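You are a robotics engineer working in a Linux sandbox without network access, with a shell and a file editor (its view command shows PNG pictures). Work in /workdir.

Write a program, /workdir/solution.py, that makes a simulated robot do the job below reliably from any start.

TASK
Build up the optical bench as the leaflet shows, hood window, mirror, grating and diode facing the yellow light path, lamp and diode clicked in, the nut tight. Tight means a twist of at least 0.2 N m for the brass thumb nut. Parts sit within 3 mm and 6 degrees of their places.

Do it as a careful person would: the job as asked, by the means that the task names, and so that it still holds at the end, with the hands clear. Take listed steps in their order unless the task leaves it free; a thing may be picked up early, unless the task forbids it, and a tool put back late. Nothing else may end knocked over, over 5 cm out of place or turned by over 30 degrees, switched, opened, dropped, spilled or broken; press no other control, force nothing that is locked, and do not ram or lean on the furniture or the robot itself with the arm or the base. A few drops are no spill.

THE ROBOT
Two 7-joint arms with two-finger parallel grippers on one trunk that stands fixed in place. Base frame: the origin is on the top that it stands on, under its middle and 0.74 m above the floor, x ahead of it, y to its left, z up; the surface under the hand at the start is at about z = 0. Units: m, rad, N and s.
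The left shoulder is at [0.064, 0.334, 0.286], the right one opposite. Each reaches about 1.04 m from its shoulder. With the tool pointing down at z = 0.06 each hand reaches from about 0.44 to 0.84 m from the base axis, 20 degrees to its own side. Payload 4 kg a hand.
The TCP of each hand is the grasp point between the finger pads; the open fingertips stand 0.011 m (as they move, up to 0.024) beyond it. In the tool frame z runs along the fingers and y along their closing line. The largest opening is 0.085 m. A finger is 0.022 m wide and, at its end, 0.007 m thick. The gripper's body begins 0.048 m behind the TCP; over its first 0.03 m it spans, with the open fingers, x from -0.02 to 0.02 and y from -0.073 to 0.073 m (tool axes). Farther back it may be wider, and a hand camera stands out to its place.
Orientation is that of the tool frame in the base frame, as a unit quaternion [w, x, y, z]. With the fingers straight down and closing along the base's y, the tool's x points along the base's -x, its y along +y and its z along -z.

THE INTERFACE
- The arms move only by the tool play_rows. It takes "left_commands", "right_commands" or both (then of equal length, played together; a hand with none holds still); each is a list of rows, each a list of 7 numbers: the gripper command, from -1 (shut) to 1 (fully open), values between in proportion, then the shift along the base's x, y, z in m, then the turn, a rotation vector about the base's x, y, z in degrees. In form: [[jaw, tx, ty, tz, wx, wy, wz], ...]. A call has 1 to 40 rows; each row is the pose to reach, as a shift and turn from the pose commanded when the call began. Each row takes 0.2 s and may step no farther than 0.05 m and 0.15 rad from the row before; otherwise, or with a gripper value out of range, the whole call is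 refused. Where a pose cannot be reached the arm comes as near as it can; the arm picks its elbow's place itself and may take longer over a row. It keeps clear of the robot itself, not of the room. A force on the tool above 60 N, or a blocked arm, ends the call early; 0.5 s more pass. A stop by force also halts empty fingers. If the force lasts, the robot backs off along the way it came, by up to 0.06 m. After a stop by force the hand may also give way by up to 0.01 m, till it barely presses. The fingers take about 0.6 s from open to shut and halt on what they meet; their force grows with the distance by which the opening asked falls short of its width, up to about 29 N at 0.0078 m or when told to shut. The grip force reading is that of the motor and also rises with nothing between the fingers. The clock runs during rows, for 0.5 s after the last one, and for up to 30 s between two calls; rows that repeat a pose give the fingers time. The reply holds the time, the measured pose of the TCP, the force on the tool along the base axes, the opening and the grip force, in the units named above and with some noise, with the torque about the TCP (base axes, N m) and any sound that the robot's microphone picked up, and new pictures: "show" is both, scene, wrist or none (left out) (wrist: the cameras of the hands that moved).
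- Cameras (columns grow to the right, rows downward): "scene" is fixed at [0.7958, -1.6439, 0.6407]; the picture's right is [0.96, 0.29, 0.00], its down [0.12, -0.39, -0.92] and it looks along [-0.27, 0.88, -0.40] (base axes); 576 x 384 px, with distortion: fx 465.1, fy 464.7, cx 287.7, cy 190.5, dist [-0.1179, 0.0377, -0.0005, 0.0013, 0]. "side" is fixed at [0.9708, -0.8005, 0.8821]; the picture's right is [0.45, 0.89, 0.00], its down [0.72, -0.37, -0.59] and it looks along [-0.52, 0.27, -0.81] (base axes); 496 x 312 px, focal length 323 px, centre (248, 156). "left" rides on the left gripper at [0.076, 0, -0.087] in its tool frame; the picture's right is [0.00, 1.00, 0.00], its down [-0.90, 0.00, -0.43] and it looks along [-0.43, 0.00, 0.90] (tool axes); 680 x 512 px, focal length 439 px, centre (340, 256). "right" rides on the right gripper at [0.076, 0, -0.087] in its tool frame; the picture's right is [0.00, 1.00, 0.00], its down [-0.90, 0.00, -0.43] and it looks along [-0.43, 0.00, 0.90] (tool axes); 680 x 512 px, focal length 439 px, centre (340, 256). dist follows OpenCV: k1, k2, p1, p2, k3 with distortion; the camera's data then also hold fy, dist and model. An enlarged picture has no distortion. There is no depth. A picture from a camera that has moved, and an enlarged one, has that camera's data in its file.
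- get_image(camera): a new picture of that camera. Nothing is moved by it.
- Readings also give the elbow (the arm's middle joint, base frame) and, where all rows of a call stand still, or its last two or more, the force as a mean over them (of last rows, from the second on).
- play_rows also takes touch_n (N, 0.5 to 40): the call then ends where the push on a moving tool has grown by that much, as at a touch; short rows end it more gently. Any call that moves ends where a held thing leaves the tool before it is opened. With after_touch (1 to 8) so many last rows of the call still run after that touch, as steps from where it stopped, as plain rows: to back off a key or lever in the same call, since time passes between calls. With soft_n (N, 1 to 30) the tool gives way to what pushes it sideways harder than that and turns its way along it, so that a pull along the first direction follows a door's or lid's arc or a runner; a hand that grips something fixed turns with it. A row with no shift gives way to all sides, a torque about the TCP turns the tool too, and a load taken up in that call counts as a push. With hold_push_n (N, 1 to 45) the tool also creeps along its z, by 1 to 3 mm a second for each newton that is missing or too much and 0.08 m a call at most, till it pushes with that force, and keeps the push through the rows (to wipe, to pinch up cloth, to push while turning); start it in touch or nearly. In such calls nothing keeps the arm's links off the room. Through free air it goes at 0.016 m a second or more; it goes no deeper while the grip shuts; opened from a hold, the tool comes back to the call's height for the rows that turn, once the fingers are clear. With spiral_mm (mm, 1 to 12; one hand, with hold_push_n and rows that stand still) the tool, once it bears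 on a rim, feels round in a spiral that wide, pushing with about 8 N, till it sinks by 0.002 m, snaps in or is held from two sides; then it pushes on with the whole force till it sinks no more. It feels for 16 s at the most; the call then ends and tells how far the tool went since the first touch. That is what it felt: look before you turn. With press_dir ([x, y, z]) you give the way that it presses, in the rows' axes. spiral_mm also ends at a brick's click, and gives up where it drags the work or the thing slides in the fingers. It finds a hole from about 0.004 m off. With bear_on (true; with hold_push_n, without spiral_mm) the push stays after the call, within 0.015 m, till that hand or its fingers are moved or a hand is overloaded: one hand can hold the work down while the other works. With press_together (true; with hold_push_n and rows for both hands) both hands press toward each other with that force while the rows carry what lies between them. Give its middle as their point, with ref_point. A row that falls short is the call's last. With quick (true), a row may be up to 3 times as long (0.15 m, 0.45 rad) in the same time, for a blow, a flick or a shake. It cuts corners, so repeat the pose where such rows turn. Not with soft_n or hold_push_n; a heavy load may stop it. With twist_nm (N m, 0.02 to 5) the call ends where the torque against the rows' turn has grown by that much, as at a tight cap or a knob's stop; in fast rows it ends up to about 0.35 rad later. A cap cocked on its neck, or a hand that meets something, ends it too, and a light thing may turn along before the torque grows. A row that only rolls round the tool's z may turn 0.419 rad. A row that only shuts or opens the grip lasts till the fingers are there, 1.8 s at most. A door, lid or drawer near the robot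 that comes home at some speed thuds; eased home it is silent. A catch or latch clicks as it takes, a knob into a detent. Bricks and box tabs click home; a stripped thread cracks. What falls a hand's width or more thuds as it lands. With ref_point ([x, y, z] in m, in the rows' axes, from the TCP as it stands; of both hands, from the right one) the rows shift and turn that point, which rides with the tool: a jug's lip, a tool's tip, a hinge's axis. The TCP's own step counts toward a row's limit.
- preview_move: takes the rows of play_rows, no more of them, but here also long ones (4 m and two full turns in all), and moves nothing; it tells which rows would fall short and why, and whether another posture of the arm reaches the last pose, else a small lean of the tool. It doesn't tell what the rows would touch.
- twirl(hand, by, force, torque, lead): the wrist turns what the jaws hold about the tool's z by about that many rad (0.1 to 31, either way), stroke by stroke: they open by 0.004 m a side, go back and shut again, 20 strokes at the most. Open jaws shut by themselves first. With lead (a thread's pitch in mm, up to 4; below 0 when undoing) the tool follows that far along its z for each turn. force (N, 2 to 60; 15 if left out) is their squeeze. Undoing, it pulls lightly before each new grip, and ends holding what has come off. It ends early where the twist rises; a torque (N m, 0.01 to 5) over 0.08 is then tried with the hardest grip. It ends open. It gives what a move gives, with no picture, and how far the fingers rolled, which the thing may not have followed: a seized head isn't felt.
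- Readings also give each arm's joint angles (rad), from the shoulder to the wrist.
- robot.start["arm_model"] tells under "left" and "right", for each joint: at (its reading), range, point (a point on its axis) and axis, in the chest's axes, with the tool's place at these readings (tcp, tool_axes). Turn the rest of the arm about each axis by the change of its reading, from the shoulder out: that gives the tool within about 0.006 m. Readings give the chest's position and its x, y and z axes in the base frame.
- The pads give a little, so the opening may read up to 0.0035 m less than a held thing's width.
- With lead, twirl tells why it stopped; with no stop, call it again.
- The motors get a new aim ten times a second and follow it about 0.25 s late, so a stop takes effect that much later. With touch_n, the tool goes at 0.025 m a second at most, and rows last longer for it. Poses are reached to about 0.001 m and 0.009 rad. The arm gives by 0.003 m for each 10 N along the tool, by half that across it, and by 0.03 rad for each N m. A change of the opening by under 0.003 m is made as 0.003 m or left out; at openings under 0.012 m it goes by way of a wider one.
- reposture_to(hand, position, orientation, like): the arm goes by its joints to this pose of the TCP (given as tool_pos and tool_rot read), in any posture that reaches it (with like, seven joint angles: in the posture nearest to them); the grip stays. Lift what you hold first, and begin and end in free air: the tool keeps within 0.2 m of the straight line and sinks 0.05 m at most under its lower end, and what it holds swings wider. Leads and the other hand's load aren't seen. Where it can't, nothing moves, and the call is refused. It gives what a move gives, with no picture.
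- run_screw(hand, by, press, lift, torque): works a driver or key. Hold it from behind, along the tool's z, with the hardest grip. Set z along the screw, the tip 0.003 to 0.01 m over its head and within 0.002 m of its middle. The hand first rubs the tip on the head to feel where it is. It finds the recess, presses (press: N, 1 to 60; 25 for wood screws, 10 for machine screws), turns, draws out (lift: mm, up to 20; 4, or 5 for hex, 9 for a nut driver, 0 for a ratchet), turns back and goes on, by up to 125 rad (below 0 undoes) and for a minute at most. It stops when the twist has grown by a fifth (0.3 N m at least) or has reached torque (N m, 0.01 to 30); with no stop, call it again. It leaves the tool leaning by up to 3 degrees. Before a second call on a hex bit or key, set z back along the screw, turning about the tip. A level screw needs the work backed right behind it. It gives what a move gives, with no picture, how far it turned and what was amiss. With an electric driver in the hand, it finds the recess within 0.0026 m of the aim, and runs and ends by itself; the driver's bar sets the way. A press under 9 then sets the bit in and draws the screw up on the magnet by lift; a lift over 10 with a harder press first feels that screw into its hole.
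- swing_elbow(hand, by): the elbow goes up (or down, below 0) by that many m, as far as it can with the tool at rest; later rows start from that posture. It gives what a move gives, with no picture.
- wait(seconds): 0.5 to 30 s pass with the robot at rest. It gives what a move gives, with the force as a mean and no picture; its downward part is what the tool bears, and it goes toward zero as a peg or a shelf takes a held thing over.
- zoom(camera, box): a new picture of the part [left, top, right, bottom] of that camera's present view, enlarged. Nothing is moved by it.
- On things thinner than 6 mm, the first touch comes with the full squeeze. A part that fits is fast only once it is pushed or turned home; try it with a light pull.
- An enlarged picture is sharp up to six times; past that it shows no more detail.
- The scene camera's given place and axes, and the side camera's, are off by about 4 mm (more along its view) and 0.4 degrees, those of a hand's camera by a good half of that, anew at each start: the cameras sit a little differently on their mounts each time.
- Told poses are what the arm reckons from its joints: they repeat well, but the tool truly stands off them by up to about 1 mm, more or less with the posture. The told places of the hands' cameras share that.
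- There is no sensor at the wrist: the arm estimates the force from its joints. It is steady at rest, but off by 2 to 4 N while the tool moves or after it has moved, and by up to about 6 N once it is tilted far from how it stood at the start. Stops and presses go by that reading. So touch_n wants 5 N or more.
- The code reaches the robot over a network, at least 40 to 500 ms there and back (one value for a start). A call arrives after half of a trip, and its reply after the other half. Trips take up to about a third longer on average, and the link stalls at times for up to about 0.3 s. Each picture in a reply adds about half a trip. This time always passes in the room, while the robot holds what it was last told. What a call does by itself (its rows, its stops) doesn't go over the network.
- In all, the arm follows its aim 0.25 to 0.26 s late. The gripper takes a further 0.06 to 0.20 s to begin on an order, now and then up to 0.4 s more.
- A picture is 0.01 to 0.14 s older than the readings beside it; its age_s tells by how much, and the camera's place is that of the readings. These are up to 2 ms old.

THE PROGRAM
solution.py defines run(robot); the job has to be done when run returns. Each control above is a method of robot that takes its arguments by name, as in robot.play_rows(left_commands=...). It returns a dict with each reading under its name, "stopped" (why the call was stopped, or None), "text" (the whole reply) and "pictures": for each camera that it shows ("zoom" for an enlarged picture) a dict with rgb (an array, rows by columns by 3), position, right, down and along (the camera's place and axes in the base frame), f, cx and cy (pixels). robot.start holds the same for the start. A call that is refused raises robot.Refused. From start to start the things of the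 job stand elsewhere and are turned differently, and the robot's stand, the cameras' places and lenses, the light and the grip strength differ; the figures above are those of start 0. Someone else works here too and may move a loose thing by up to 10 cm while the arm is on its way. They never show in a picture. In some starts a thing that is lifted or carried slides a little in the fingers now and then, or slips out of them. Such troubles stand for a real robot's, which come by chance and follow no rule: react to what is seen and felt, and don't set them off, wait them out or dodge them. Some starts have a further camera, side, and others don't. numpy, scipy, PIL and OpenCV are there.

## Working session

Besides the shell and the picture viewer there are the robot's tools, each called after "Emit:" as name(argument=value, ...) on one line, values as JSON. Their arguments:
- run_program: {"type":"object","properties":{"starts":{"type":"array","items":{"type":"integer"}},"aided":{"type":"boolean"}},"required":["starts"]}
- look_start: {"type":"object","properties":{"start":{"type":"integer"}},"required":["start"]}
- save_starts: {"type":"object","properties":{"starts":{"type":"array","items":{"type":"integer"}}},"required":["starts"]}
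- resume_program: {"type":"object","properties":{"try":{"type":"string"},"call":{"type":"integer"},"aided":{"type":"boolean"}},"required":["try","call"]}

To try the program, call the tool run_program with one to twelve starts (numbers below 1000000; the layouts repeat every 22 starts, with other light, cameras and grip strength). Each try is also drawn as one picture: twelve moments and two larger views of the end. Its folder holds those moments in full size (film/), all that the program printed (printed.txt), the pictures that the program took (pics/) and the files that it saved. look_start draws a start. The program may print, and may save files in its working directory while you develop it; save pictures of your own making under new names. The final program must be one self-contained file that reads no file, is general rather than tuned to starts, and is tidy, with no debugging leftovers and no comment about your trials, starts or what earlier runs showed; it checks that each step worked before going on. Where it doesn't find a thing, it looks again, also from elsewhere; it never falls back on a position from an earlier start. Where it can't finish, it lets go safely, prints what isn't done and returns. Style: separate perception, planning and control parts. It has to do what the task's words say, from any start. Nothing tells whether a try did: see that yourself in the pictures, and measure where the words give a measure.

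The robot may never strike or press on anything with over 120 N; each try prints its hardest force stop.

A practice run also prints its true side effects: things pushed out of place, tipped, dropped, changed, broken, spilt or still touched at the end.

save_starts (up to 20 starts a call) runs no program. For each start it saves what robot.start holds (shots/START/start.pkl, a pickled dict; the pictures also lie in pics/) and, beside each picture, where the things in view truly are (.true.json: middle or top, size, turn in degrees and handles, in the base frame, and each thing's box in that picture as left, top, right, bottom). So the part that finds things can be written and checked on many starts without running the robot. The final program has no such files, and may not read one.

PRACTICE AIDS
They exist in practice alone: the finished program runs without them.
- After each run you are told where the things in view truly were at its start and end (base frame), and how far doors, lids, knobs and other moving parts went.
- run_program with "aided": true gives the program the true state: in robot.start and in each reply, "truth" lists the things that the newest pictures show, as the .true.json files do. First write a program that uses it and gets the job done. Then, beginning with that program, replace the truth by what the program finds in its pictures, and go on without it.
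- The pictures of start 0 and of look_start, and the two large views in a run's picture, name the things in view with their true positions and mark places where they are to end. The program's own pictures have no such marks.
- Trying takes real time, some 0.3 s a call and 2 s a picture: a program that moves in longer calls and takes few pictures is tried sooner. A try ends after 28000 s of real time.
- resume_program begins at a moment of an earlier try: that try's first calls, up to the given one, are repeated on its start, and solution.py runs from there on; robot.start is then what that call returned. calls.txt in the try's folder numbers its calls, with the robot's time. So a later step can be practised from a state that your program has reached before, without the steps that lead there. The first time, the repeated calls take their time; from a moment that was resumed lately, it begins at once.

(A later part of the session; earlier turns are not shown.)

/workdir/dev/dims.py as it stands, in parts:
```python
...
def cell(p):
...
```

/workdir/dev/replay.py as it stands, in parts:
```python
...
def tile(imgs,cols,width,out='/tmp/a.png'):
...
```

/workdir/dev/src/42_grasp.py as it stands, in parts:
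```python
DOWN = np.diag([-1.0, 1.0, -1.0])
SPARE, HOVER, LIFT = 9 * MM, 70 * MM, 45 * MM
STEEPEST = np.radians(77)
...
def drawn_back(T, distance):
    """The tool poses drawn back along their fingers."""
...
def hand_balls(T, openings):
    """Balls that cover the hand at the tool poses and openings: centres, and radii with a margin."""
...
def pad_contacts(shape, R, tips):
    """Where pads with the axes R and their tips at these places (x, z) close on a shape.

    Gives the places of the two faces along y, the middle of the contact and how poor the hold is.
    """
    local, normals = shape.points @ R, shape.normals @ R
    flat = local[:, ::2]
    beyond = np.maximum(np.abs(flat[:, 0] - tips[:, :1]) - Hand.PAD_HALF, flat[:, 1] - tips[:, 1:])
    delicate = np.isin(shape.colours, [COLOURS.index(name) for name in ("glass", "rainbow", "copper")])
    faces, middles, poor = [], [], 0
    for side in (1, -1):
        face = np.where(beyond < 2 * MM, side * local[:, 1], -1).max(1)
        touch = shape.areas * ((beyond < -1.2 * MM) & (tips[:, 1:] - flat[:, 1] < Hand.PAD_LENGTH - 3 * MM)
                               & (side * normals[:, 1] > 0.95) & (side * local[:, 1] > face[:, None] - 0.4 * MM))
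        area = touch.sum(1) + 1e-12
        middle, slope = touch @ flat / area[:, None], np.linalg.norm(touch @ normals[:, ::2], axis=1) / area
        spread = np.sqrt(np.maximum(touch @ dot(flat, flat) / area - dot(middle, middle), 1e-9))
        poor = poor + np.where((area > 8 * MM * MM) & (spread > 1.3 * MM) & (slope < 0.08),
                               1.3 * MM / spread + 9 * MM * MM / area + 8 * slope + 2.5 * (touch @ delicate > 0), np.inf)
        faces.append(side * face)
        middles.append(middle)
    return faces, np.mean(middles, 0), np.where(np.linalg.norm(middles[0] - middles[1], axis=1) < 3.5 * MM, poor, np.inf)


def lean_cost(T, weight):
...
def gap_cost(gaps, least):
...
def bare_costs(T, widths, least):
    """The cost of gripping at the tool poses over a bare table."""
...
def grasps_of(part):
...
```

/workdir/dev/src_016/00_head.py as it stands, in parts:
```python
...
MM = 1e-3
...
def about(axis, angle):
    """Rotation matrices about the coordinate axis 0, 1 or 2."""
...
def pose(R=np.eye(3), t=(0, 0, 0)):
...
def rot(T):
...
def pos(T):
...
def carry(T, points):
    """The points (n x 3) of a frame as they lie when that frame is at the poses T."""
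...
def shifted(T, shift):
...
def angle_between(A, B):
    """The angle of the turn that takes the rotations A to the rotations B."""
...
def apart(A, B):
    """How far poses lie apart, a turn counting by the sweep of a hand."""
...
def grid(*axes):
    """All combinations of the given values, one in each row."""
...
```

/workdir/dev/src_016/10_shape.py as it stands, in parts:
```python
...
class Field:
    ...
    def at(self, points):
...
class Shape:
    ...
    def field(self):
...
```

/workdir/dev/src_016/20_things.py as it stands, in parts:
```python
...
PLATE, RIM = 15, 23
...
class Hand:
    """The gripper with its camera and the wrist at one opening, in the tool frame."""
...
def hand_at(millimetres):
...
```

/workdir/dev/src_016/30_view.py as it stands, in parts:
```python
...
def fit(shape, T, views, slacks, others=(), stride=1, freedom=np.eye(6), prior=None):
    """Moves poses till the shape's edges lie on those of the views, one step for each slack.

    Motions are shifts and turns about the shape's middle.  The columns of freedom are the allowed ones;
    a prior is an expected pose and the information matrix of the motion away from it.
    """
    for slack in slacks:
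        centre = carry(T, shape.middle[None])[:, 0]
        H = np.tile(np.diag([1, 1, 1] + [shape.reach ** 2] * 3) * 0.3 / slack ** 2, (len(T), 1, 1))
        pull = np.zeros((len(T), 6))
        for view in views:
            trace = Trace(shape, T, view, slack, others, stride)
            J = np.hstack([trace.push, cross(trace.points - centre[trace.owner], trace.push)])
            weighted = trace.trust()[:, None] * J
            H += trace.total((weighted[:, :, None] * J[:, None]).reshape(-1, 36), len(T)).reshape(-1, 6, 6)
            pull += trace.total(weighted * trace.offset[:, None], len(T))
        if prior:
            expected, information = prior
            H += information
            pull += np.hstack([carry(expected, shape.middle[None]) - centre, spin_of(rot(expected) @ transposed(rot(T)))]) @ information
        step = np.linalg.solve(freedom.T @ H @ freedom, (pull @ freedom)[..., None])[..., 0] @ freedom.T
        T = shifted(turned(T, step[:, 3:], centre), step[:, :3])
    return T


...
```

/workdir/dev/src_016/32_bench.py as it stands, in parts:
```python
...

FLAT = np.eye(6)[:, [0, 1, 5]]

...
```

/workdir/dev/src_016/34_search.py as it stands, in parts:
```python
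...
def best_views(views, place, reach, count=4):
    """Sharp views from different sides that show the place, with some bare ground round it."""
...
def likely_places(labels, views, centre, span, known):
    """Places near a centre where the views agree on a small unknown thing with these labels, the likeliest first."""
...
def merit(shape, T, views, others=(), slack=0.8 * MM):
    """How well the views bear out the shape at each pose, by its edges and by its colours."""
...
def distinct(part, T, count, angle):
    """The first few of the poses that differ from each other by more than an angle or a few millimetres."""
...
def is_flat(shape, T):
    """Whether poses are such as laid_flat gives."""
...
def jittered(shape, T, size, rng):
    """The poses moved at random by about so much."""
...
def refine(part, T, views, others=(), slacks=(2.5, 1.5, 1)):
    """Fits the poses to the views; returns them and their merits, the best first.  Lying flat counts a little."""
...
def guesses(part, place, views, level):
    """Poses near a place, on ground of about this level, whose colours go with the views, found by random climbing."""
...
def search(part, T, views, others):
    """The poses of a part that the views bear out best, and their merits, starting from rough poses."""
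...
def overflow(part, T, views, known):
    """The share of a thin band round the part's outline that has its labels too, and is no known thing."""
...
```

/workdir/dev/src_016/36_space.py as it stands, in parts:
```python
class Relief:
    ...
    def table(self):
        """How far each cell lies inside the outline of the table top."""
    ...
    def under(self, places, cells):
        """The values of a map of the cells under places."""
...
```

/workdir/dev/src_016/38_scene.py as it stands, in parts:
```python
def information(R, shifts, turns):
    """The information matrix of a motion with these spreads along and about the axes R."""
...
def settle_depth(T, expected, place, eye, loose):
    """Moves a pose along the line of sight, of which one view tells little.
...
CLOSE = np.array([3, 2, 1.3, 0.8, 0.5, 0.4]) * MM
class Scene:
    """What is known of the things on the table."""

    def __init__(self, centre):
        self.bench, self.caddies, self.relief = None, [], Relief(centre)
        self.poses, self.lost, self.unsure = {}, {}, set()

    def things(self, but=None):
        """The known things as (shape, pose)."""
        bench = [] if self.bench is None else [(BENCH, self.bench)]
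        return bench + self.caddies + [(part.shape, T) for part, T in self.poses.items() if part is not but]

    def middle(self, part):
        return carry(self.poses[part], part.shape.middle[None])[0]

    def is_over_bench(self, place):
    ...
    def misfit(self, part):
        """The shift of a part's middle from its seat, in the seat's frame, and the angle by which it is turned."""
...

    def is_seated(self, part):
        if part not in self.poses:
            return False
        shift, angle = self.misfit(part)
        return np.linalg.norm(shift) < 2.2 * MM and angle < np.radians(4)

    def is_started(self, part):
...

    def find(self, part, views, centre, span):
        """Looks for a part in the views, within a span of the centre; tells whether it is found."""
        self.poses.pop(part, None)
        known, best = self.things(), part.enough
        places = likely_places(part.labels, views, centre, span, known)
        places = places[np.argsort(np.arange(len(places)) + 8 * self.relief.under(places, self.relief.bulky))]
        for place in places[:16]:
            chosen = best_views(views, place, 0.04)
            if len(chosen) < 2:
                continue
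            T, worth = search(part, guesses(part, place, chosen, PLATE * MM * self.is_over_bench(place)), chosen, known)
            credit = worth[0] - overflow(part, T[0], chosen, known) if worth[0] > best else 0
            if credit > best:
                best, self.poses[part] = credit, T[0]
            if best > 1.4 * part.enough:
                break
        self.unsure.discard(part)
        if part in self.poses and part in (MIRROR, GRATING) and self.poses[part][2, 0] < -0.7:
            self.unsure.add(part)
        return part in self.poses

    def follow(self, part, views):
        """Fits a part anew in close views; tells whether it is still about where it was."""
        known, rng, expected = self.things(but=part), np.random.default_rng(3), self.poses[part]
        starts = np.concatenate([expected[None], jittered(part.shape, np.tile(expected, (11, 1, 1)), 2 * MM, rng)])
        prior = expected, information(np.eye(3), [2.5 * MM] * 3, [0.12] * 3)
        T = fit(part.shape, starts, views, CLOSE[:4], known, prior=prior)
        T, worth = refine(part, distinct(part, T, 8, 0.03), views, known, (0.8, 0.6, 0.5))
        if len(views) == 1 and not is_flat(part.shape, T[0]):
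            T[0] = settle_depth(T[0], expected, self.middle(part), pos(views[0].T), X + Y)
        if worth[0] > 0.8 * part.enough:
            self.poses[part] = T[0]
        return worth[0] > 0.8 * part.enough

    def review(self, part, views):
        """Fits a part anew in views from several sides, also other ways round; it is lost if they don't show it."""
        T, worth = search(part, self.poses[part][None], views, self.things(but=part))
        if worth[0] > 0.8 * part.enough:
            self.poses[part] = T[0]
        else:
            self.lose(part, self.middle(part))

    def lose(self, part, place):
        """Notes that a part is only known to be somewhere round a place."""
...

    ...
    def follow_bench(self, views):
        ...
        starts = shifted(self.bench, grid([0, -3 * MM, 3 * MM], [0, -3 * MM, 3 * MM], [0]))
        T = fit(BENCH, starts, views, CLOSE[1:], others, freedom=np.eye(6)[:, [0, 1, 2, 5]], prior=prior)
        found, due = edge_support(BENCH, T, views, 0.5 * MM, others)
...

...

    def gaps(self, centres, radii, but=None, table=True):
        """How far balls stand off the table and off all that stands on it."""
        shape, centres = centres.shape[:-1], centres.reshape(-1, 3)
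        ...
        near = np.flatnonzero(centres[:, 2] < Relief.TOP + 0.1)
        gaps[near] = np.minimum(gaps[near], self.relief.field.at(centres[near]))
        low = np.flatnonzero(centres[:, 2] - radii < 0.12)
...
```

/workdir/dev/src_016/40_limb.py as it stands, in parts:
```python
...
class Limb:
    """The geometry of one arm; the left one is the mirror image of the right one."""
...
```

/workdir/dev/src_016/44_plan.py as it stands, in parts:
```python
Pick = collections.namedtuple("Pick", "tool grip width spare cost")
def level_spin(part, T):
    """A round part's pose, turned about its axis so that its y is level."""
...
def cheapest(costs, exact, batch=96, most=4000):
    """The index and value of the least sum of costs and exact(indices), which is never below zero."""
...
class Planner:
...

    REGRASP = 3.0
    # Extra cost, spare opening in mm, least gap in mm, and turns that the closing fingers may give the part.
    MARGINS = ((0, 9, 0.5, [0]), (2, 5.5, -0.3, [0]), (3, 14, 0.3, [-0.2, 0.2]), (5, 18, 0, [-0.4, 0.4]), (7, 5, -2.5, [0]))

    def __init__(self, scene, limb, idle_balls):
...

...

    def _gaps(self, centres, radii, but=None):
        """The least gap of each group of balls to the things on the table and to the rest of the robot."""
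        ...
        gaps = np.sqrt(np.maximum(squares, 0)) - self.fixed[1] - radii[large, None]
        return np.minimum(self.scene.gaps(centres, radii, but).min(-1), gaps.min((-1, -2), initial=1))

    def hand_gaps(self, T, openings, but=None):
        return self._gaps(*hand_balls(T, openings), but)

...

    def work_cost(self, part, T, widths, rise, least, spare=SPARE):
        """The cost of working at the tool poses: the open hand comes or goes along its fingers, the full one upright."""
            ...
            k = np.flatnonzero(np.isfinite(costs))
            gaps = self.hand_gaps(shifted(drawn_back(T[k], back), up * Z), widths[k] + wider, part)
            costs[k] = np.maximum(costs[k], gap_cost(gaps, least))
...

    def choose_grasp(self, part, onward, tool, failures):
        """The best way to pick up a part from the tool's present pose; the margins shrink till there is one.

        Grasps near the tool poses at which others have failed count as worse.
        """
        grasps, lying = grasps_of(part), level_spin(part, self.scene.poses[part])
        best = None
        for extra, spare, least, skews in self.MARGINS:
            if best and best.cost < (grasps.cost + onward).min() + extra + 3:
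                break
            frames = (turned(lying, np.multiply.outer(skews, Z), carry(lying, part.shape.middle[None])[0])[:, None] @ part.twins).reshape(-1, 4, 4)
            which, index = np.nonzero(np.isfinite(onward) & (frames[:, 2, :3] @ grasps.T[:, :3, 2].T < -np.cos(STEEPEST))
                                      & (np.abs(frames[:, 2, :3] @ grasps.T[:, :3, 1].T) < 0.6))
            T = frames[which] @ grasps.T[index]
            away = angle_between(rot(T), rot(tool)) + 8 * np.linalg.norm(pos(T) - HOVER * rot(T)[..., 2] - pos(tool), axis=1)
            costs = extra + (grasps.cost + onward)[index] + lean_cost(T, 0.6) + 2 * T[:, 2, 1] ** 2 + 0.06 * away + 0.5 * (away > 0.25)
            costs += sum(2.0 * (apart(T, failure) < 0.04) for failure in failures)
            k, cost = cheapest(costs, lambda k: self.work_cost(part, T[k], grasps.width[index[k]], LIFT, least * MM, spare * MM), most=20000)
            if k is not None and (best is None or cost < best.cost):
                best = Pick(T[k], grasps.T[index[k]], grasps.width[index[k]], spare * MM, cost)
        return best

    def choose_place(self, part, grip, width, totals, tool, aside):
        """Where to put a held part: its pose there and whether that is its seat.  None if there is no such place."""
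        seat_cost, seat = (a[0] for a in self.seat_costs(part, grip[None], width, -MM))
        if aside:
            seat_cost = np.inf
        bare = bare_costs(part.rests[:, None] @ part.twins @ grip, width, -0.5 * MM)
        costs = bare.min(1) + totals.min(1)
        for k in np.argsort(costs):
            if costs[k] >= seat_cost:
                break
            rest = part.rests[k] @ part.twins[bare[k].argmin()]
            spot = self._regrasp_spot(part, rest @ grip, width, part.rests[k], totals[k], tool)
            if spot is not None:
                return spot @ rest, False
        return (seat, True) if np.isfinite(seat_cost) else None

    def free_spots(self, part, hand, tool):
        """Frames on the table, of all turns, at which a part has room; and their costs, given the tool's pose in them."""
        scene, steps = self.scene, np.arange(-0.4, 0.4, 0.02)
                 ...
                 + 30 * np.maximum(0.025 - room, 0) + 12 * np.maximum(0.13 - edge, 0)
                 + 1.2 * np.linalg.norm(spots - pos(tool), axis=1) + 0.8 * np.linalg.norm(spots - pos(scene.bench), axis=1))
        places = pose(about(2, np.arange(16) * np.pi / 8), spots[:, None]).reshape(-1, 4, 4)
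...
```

View /tmp/a.png

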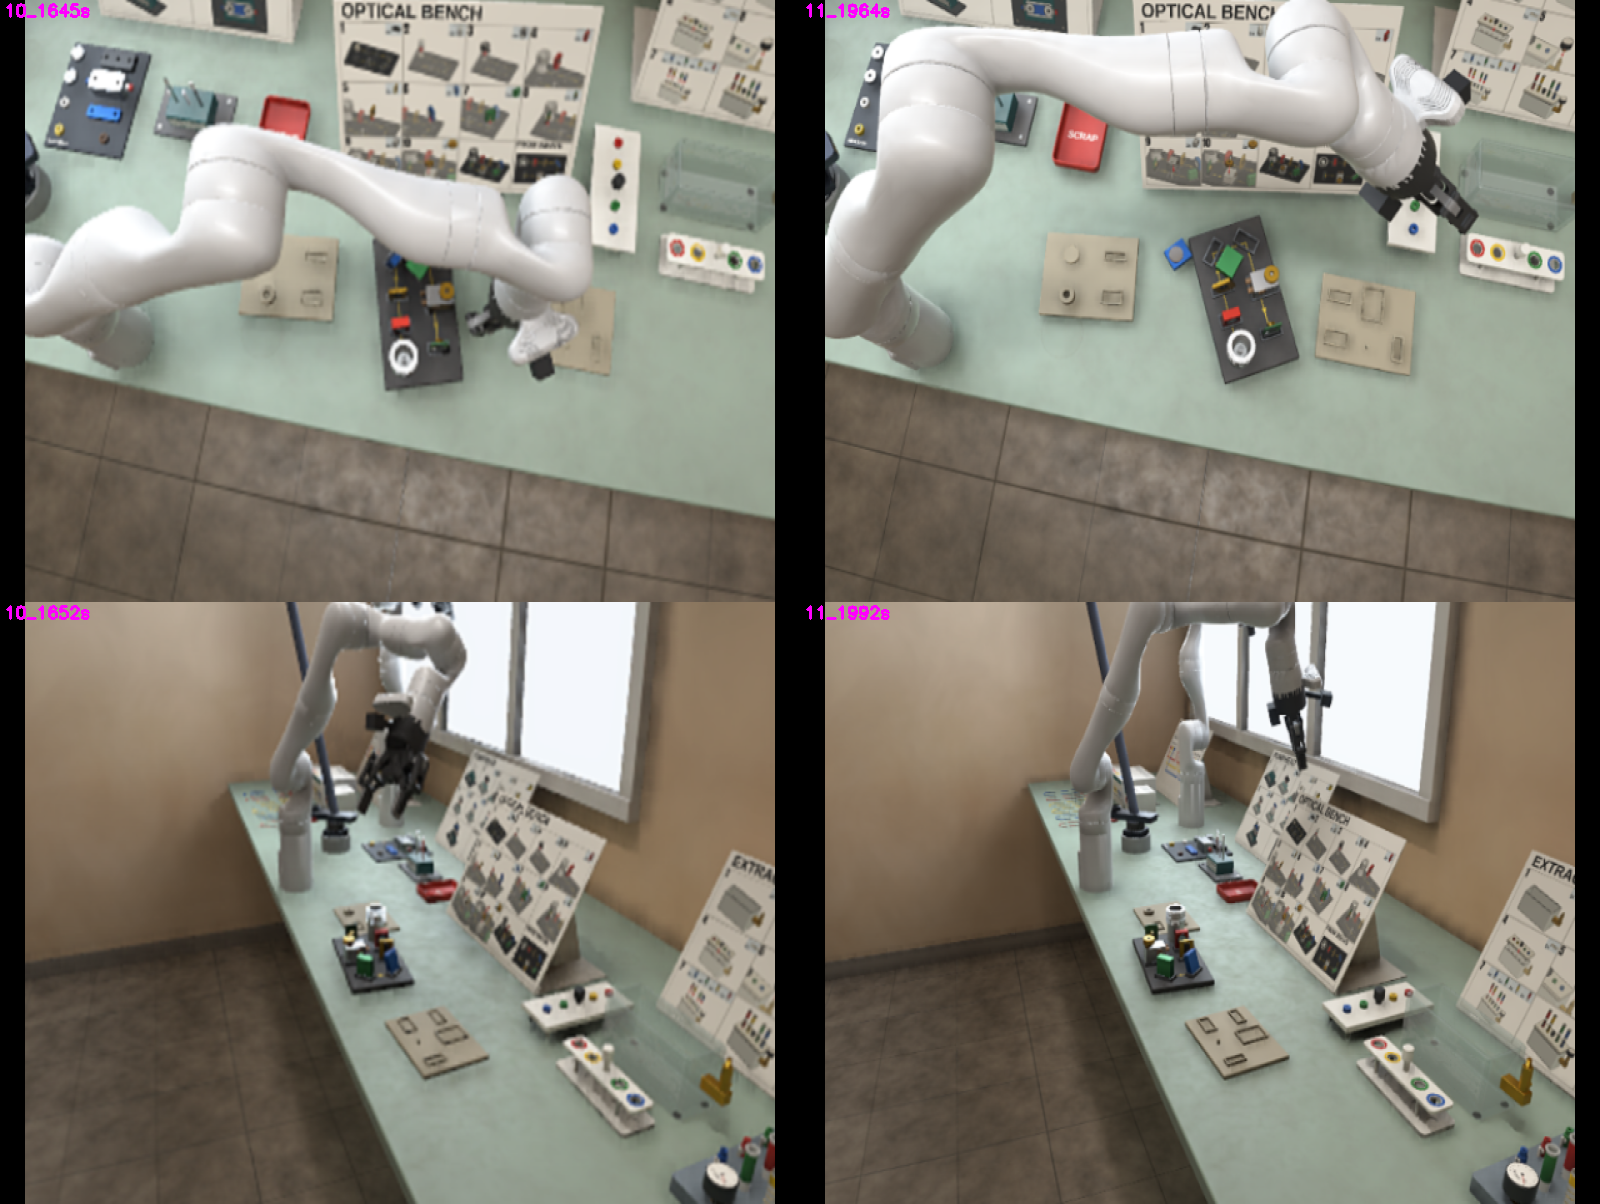

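```bash
cd /workdir; python3 - <<'E'
p='dev/src/30_view.py'; s=open(p).read()
s=s.replace("pull += np.hstack([carry(expected, shape.middle[None]) - centre,","pull += np.hstack([carry(expected, shape.middle[None])[..., 0, :] - centre,")
open(p,'w').write(s)

p='dev/src/38_scene.py'; s=open(p).read()
s=s.replace("self.poses, self.lost, self.unsure = {}, {}, set()","self.poses, self.lost, self.unsure, self.fast = {}, {}, set(), set()")
s=s.replace('''    """What is known of the things on the table."""
''','''    """What is known of the things on the table.

    lost:    the places round which parts of unknown pose were last
    unsure:  the parts that lie on their faces, so that it can't be seen which way up they are
    fast:    the parts that have been clicked in or screwed down
    """
''')
s=s.replace('''    def is_seated(self, part):
        if part not in self.poses:
            return False
        shift, angle = self.misfit(part)
        return np.linalg.norm(shift) < 2.2 * MM and angle < np.radians(4)
''','''    def is_seated(self, part, degrees=4.5):
        if part not in self.poses:
            return False
        shift, angle = self.misfit(part)
        return np.linalg.norm(shift) < 2.2 * MM and angle < np.radians(degrees)
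''')
old=s[s.index("    def find(self, part, views, centre, span):"):s.index("    def lose(self, part, place):")]
new='''    def find(self, part, views, centre, span):
        """Looks for a part in the views, within a span of the centre and in its seat; tells whether it is found."""
        self.poses.pop(part, None)
        known, best = self.things(), part.enough
        places = likely_places(part.labels, views, centre, span, known)
        places = places[np.argsort(np.arange(len(places)) + 8 * self.relief.under(places, self.relief.bulky))]
        for k, place in enumerate([carry(self.bench @ part.seat, part.shape.middle[None])[0], *places[:16]]):
            chosen = best_views(views, place, 0.04 if k else 0.09)
            if len(chosen) < 2:
                continue
            T, worth = (search(part, guesses(part, place, chosen, PLATE * MM * self.is_over_bench(place)), chosen, known)
                        if k else self.seat_fits(part, chosen, known, 0.8 * MM))
            credit = worth[0] - overflow(part, T[0], chosen, known) if worth[0] > best else 0
            if credit > best:
                best, self.poses[part] = credit, T[0]
            if best > 1.4 * part.enough and k:
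                break
        self.unsure.discard(part)
        if part in self.poses and part in (MIRROR, GRATING) and self.poses[part][2, 0] < -0.7:
            self.unsure.add(part)
        return part in self.poses

    def seat_fits(self, part, views, known, slack):
        """Fits of a part that stands upright in or over its seat, any way round, and their merits, the best first."""
        count = 12 if part is HOOD else 1 + (len(part.twins) == 1)
        seats = self.bench @ part.seat @ pose(about(2, np.arange(count) * 2 * np.pi / count))
        seats = shifted(seats[:, None], np.outer(np.arange(0, min(part.entry, 0.012), 2 * MM), Z)).reshape(-1, 4, 4)
        prior = seats, information(np.eye(3), (MM, MM, 4 * MM), (1, 1, 0.3))
        T = fit(part.shape, seats, views, CLOSE[1:], known, freedom=UPRIGHT, prior=prior)
        worth = merit(part.shape, T, views, known, slack)
        return T[np.argsort(-worth)], -np.sort(-worth)

    def follow(self, part, views, any_way=False):
        """Fits a part anew in close views, if asked also other ways round; tells whether it is still about where it was."""
        known, rng, expected = self.things(but=part), np.random.default_rng(3), self.poses[part]
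        starts = np.concatenate([expected[None], jittered(part.shape, np.tile(expected, (11, 1, 1)), 2 * MM, rng)])
        prior, slacks = (expected, information(np.eye(3), [2.5 * MM] * 3, [0.12] * 3)), (0.8, 0.6, 0.5 + 0.2 * any_way)
        T = fit(part.shape, starts, views, CLOSE[:4], known, prior=prior)
        fits = [(0.03, *refine(part, distinct(part, T, 8, 0.03), views, known, slacks))]
        if any_way:
            fits.append((0, *refine(part, search(part, expected[None], views, known)[0][:3], views, known, slacks)))
        if len(views) > 1 and np.hypot(*self.misfit(part)[0][:2]) < 0.012:
            fits.append((0.5 if part in self.fast else 0.12, *self.seat_fits(part, views, known, slacks[-1] * MM)))
        _, (T, *_), (worth, *_) = max(fits, key=lambda result: result[0] + result[2][0])
        if worth < (1.1 if len(views) == 1 else 0.8) * part.enough:
            return False
        is_vague = len(views) == 1 and not is_flat(part.shape, T)
        self.poses[part] = settle_depth(T, expected, self.middle(part), pos(views[0].T), X + Y) if is_vague else T
        return True

'''
s=s.replace(old,new)
s=s.replace("freedom=np.eye(6)[:, [0, 1, 2, 5]], prior=prior)","freedom=UPRIGHT, prior=prior)")
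s=s.replace('''    def gaps(self, centres, radii, but=None, table=True):
        """How far balls stand off the table and off all that stands on it."""''','''    def gaps(self, centres, radii, but=None, table=True, doubt=0.0):
        """How far balls stand off the table and off all that stands on it.  The relief may be too large by the doubt."""''')
s=s.replace("self.relief.field.at(centres[near]))","self.relief.field.at(centres[near]) + doubt)")
open(p,'w').write(s)

p='dev/src/32_bench.py'; s=open(p).read()
s=s.replace("FLAT = np.eye(6)[:, [0, 1, 5]]","FLAT, UPRIGHT = np.eye(6)[:, [0, 1, 5]], np.eye(6)[:, [0, 1, 2, 5]]")
open(p,'w').write(s)

p='dev/src/42_grasp.py'; s=open(p).read()
s=s.replace('''        area = touch.sum(1) + 1e-12
        middle, slope = touch @ flat / area[:, None], np.linalg.norm(touch @ normals[:, ::2], axis=1) / area
''','''        area, deep = touch.sum(1) + 1e-12, touch * (tips[:, 1:] - flat[:, 1] > 2.7 * MM)
        middle, slope = touch @ flat / area[:, None], (np.linalg.norm(deep @ normals[:, ::2], axis=1) + 1e-12) / (deep.sum(1) + 1e-12)
''')
s=s.replace('''    Gives the places of the two faces along y, the middle of the contact and how poor the hold is.
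''','''    Gives the places of the two faces along y, the middle of the contact and how poor the hold is.
    Pads that stop short of a round part's widest line would squeeze it out.
''')
s+='''

def pinches(part, lying):
    """Tool poses of all turns and leans with a part's middle between the pads, the part's widths there, and costs.

    Such a grip may turn the part; it serves only to carry it to a better spot.
    """
    yaw, lean, aside, depth = grid(np.arange(24) * np.pi / 12, np.radians(np.arange(-60, 61, 10)), np.arange(-8, 9, 4) * MM,
                                   np.array([0, 2, 4, 7, 10, 14][2 * (part.is_round or part is HOOD):]) * MM).T
    R, middle = about(2, yaw) @ about(1, lean) @ DOWN, carry(lying, part.shape.middle[None])[0]
    across = R[:, :, 1] @ (carry(lying, part.shape.corners) - middle).T
    widths = np.ptp(across, axis=1)
    tips = np.array([hand_at(round(width / MM)).tip for width in np.minimum(widths, Hand.WIDEST)])
    places = middle + (R @ np.column_stack([aside, across.max(1) - widths / 2, depth - tips])[..., None])[..., 0]
    costs = 30 * widths + (0.014 - depth) / 0.008 + np.abs(aside) / 0.008
    return pose(R, places), widths, np.where(widths < Hand.WIDEST - SPARE, costs, np.inf)
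'''
open(p,'w').write(s)

p='dev/src/44_plan.py'; s=open(p).read()
s=s.replace('''    # Extra cost, spare opening in mm, least gap in mm, and turns that the closing fingers may give the part.
    MARGINS = ((0, 9, 0.5, [0]), (2, 5.5, -0.3, [0]), (3, 14, 0.3, [-0.2, 0.2]), (5, 18, 0, [-0.4, 0.4]), (7, 5, -2.5, [0]))
''','''    # Ever tighter margins: their extra cost, and in mm the spare opening, the least gap and the doubt in the relief.
    MARGINS = ((0, 9, 0.5, 0), (2, 5.5, -0.3, 2), (4, 5.5, -0.3, 5), (8, 5, -1.2, 8))
''')
s=s.replace('''    def _gaps(self, centres, radii, but=None):''','''    def _gaps(self, centres, radii, but=None, doubt=0.0):''')
s=s.replace("self.scene.gaps(centres, radii, but).min(-1)","self.scene.gaps(centres, radii, but, doubt=doubt).min(-1)")
s=s.replace('''    def hand_gaps(self, T, openings, but=None):
        return self._gaps(*hand_balls(T, openings), but)''','''    def hand_gaps(self, T, openings, but=None, doubt=0.0):
        return self._gaps(*hand_balls(T, openings), but, doubt)''')
s=s.replace("def work_cost(self, part, T, widths, rise, least, spare=SPARE):","def work_cost(self, part, T, widths, rise, least, spare=SPARE, doubt=0.0):")
s=s.replace("widths[k] + wider, part)","widths[k] + wider, part, doubt)")
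old=s[s.index("    def choose_grasp(self, part, onward, tool, failures):"):s.index("    def choose_place(")]
new='''    def choose_grasp(self, part, onward, tool, failures):
        """The best way to pick up a part from the tool's present pose; None if there is none.

        Where the part lies too awkwardly for its grasps, it is a pinch, whose grip is None.
        """
        grasps, lying = grasps_of(part), level_spin(part, self.scene.poses[part])
        frames = lying @ part.twins
        which, index = np.nonzero(np.isfinite(onward) & (frames[:, 2, :3] @ grasps.T[:, :3, 2].T < -np.cos(STEEPEST))
                                  & (np.abs(frames[:, 2, :3] @ grasps.T[:, :3, 1].T) < 0.6))
        T, widths, costs = frames[which] @ grasps.T[index], grasps.width[index], (grasps.cost + onward)[index]
        ideal = min(cheapest(costs, lambda k: bare_costs(T[k], widths[k], 0), most=20000)[1], 20) + self.REGRASP + 2
        pick = self._best_pick(part, T, widths, costs, tool, failures)
        if pick and pick.cost < ideal + 2:
            return pick._replace(grip=grasps.T[index[pick.grip]])
        T, widths, costs = pinches(part, lying)
        pinch = self._best_pick(part, T, widths, ideal + costs, tool, failures, is_pinch=True)
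        if pinch and not (pick and pick.cost < pinch.cost):
            return pinch._replace(grip=None)
        return pick and pick._replace(grip=grasps.T[index[pick.grip]])

    def _best_pick(self, part, T, widths, costs, tool, failures, is_pinch=False):
        """The best of the tool poses, with its index for a grip; the margins shrink till there is one.

        Poses near those at which grasps have failed count as worse.  The outstretched arm can hardly lift the cell.
        """
        away = angle_between(rot(T), rot(tool)) + 8 * np.linalg.norm(pos(drawn_back(T, HOVER)) - pos(tool), axis=1)
        stretch = np.hypot(*(pos(drawn_back(T, Limb.WRIST)) - self.limb.shoulder)[:, :2].T)
        costs = (costs + lean_cost(T, 0.6) + 2 * T[:, 2, 1] ** 2 + 0.06 * away + 0.5 * (away > 0.25)
                 + 40 * np.maximum(stretch - 0.66, 0) * (part is CELL) + sum(2.0 * (apart(T, failure) < 0.04) for failure in failures))
        best = None
        for extra, spare, least, doubt in self.MARGINS:
            def exact(k):
                sums = self.work_cost(part, T[k], widths[k], LIFT, least * MM, spare * MM, doubt * MM)
                if is_pinch:
                    sums += gap_cost(self.hand_gaps(T[k], widths[k] + spare * MM, None, doubt * MM), least * MM)
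                    sums += gap_cost(self.hand_gaps(T[k], 0.7 * widths[k], part, doubt * MM), (least - 1) * MM)
                return sums

            k, cost = cheapest(np.where(costs + extra < (best.cost if best else np.inf), costs + extra, np.inf), exact, most=20000)
            if k is not None and (best is None or cost < best.cost):
                best = Pick(T[k], k, widths[k], spare * MM, cost)
        return best

'''
s=s.replace(old,new)
s=s.replace('''                 + 1.2 * np.linalg.norm(spots - pos(tool), axis=1) + 0.8 * np.linalg.norm(spots - pos(scene.bench), axis=1))''','''                 + 10 * np.maximum(np.abs(np.hypot(*(spots - self.limb.shoulder)[:, :2].T) - 0.5) - 0.18, 0)
                 + 2 * np.linalg.norm(spots - pos(tool), axis=1) + 0.8 * np.linalg.norm(spots - pos(scene.bench), axis=1))''')
open(p,'w').write(s)
E
grep -n "corners" dev/src/10_shape.py | head
```

```text
40:        self.corners = carry(T, self.half * (np.vstack([rim - Z, rim + Z]) if is_round else grid(*[(-1, 1)] * 3)))
175:        corners = np.array([[-u, -v, 0], [u, -v, 0], [u, v, 0], [-u, v, 0]]) / 2
177:            self.line(corners[k - 1], corners[k], at=at, weight=weight)
191:        corners = np.vstack([solid.corners for solid in self.solids])
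192:        self.corners = corners[ConvexHull(corners).vertices]
193:        self.middle = (self.corners.min(0) + self.corners.max(0)) / 2
194:        self.reach = np.linalg.norm(self.corners - self.middle, axis=1).max()
210:        low, high = self.corners.min(0) - 16 * MM, self.corners.max(0) + 18 * MM
```

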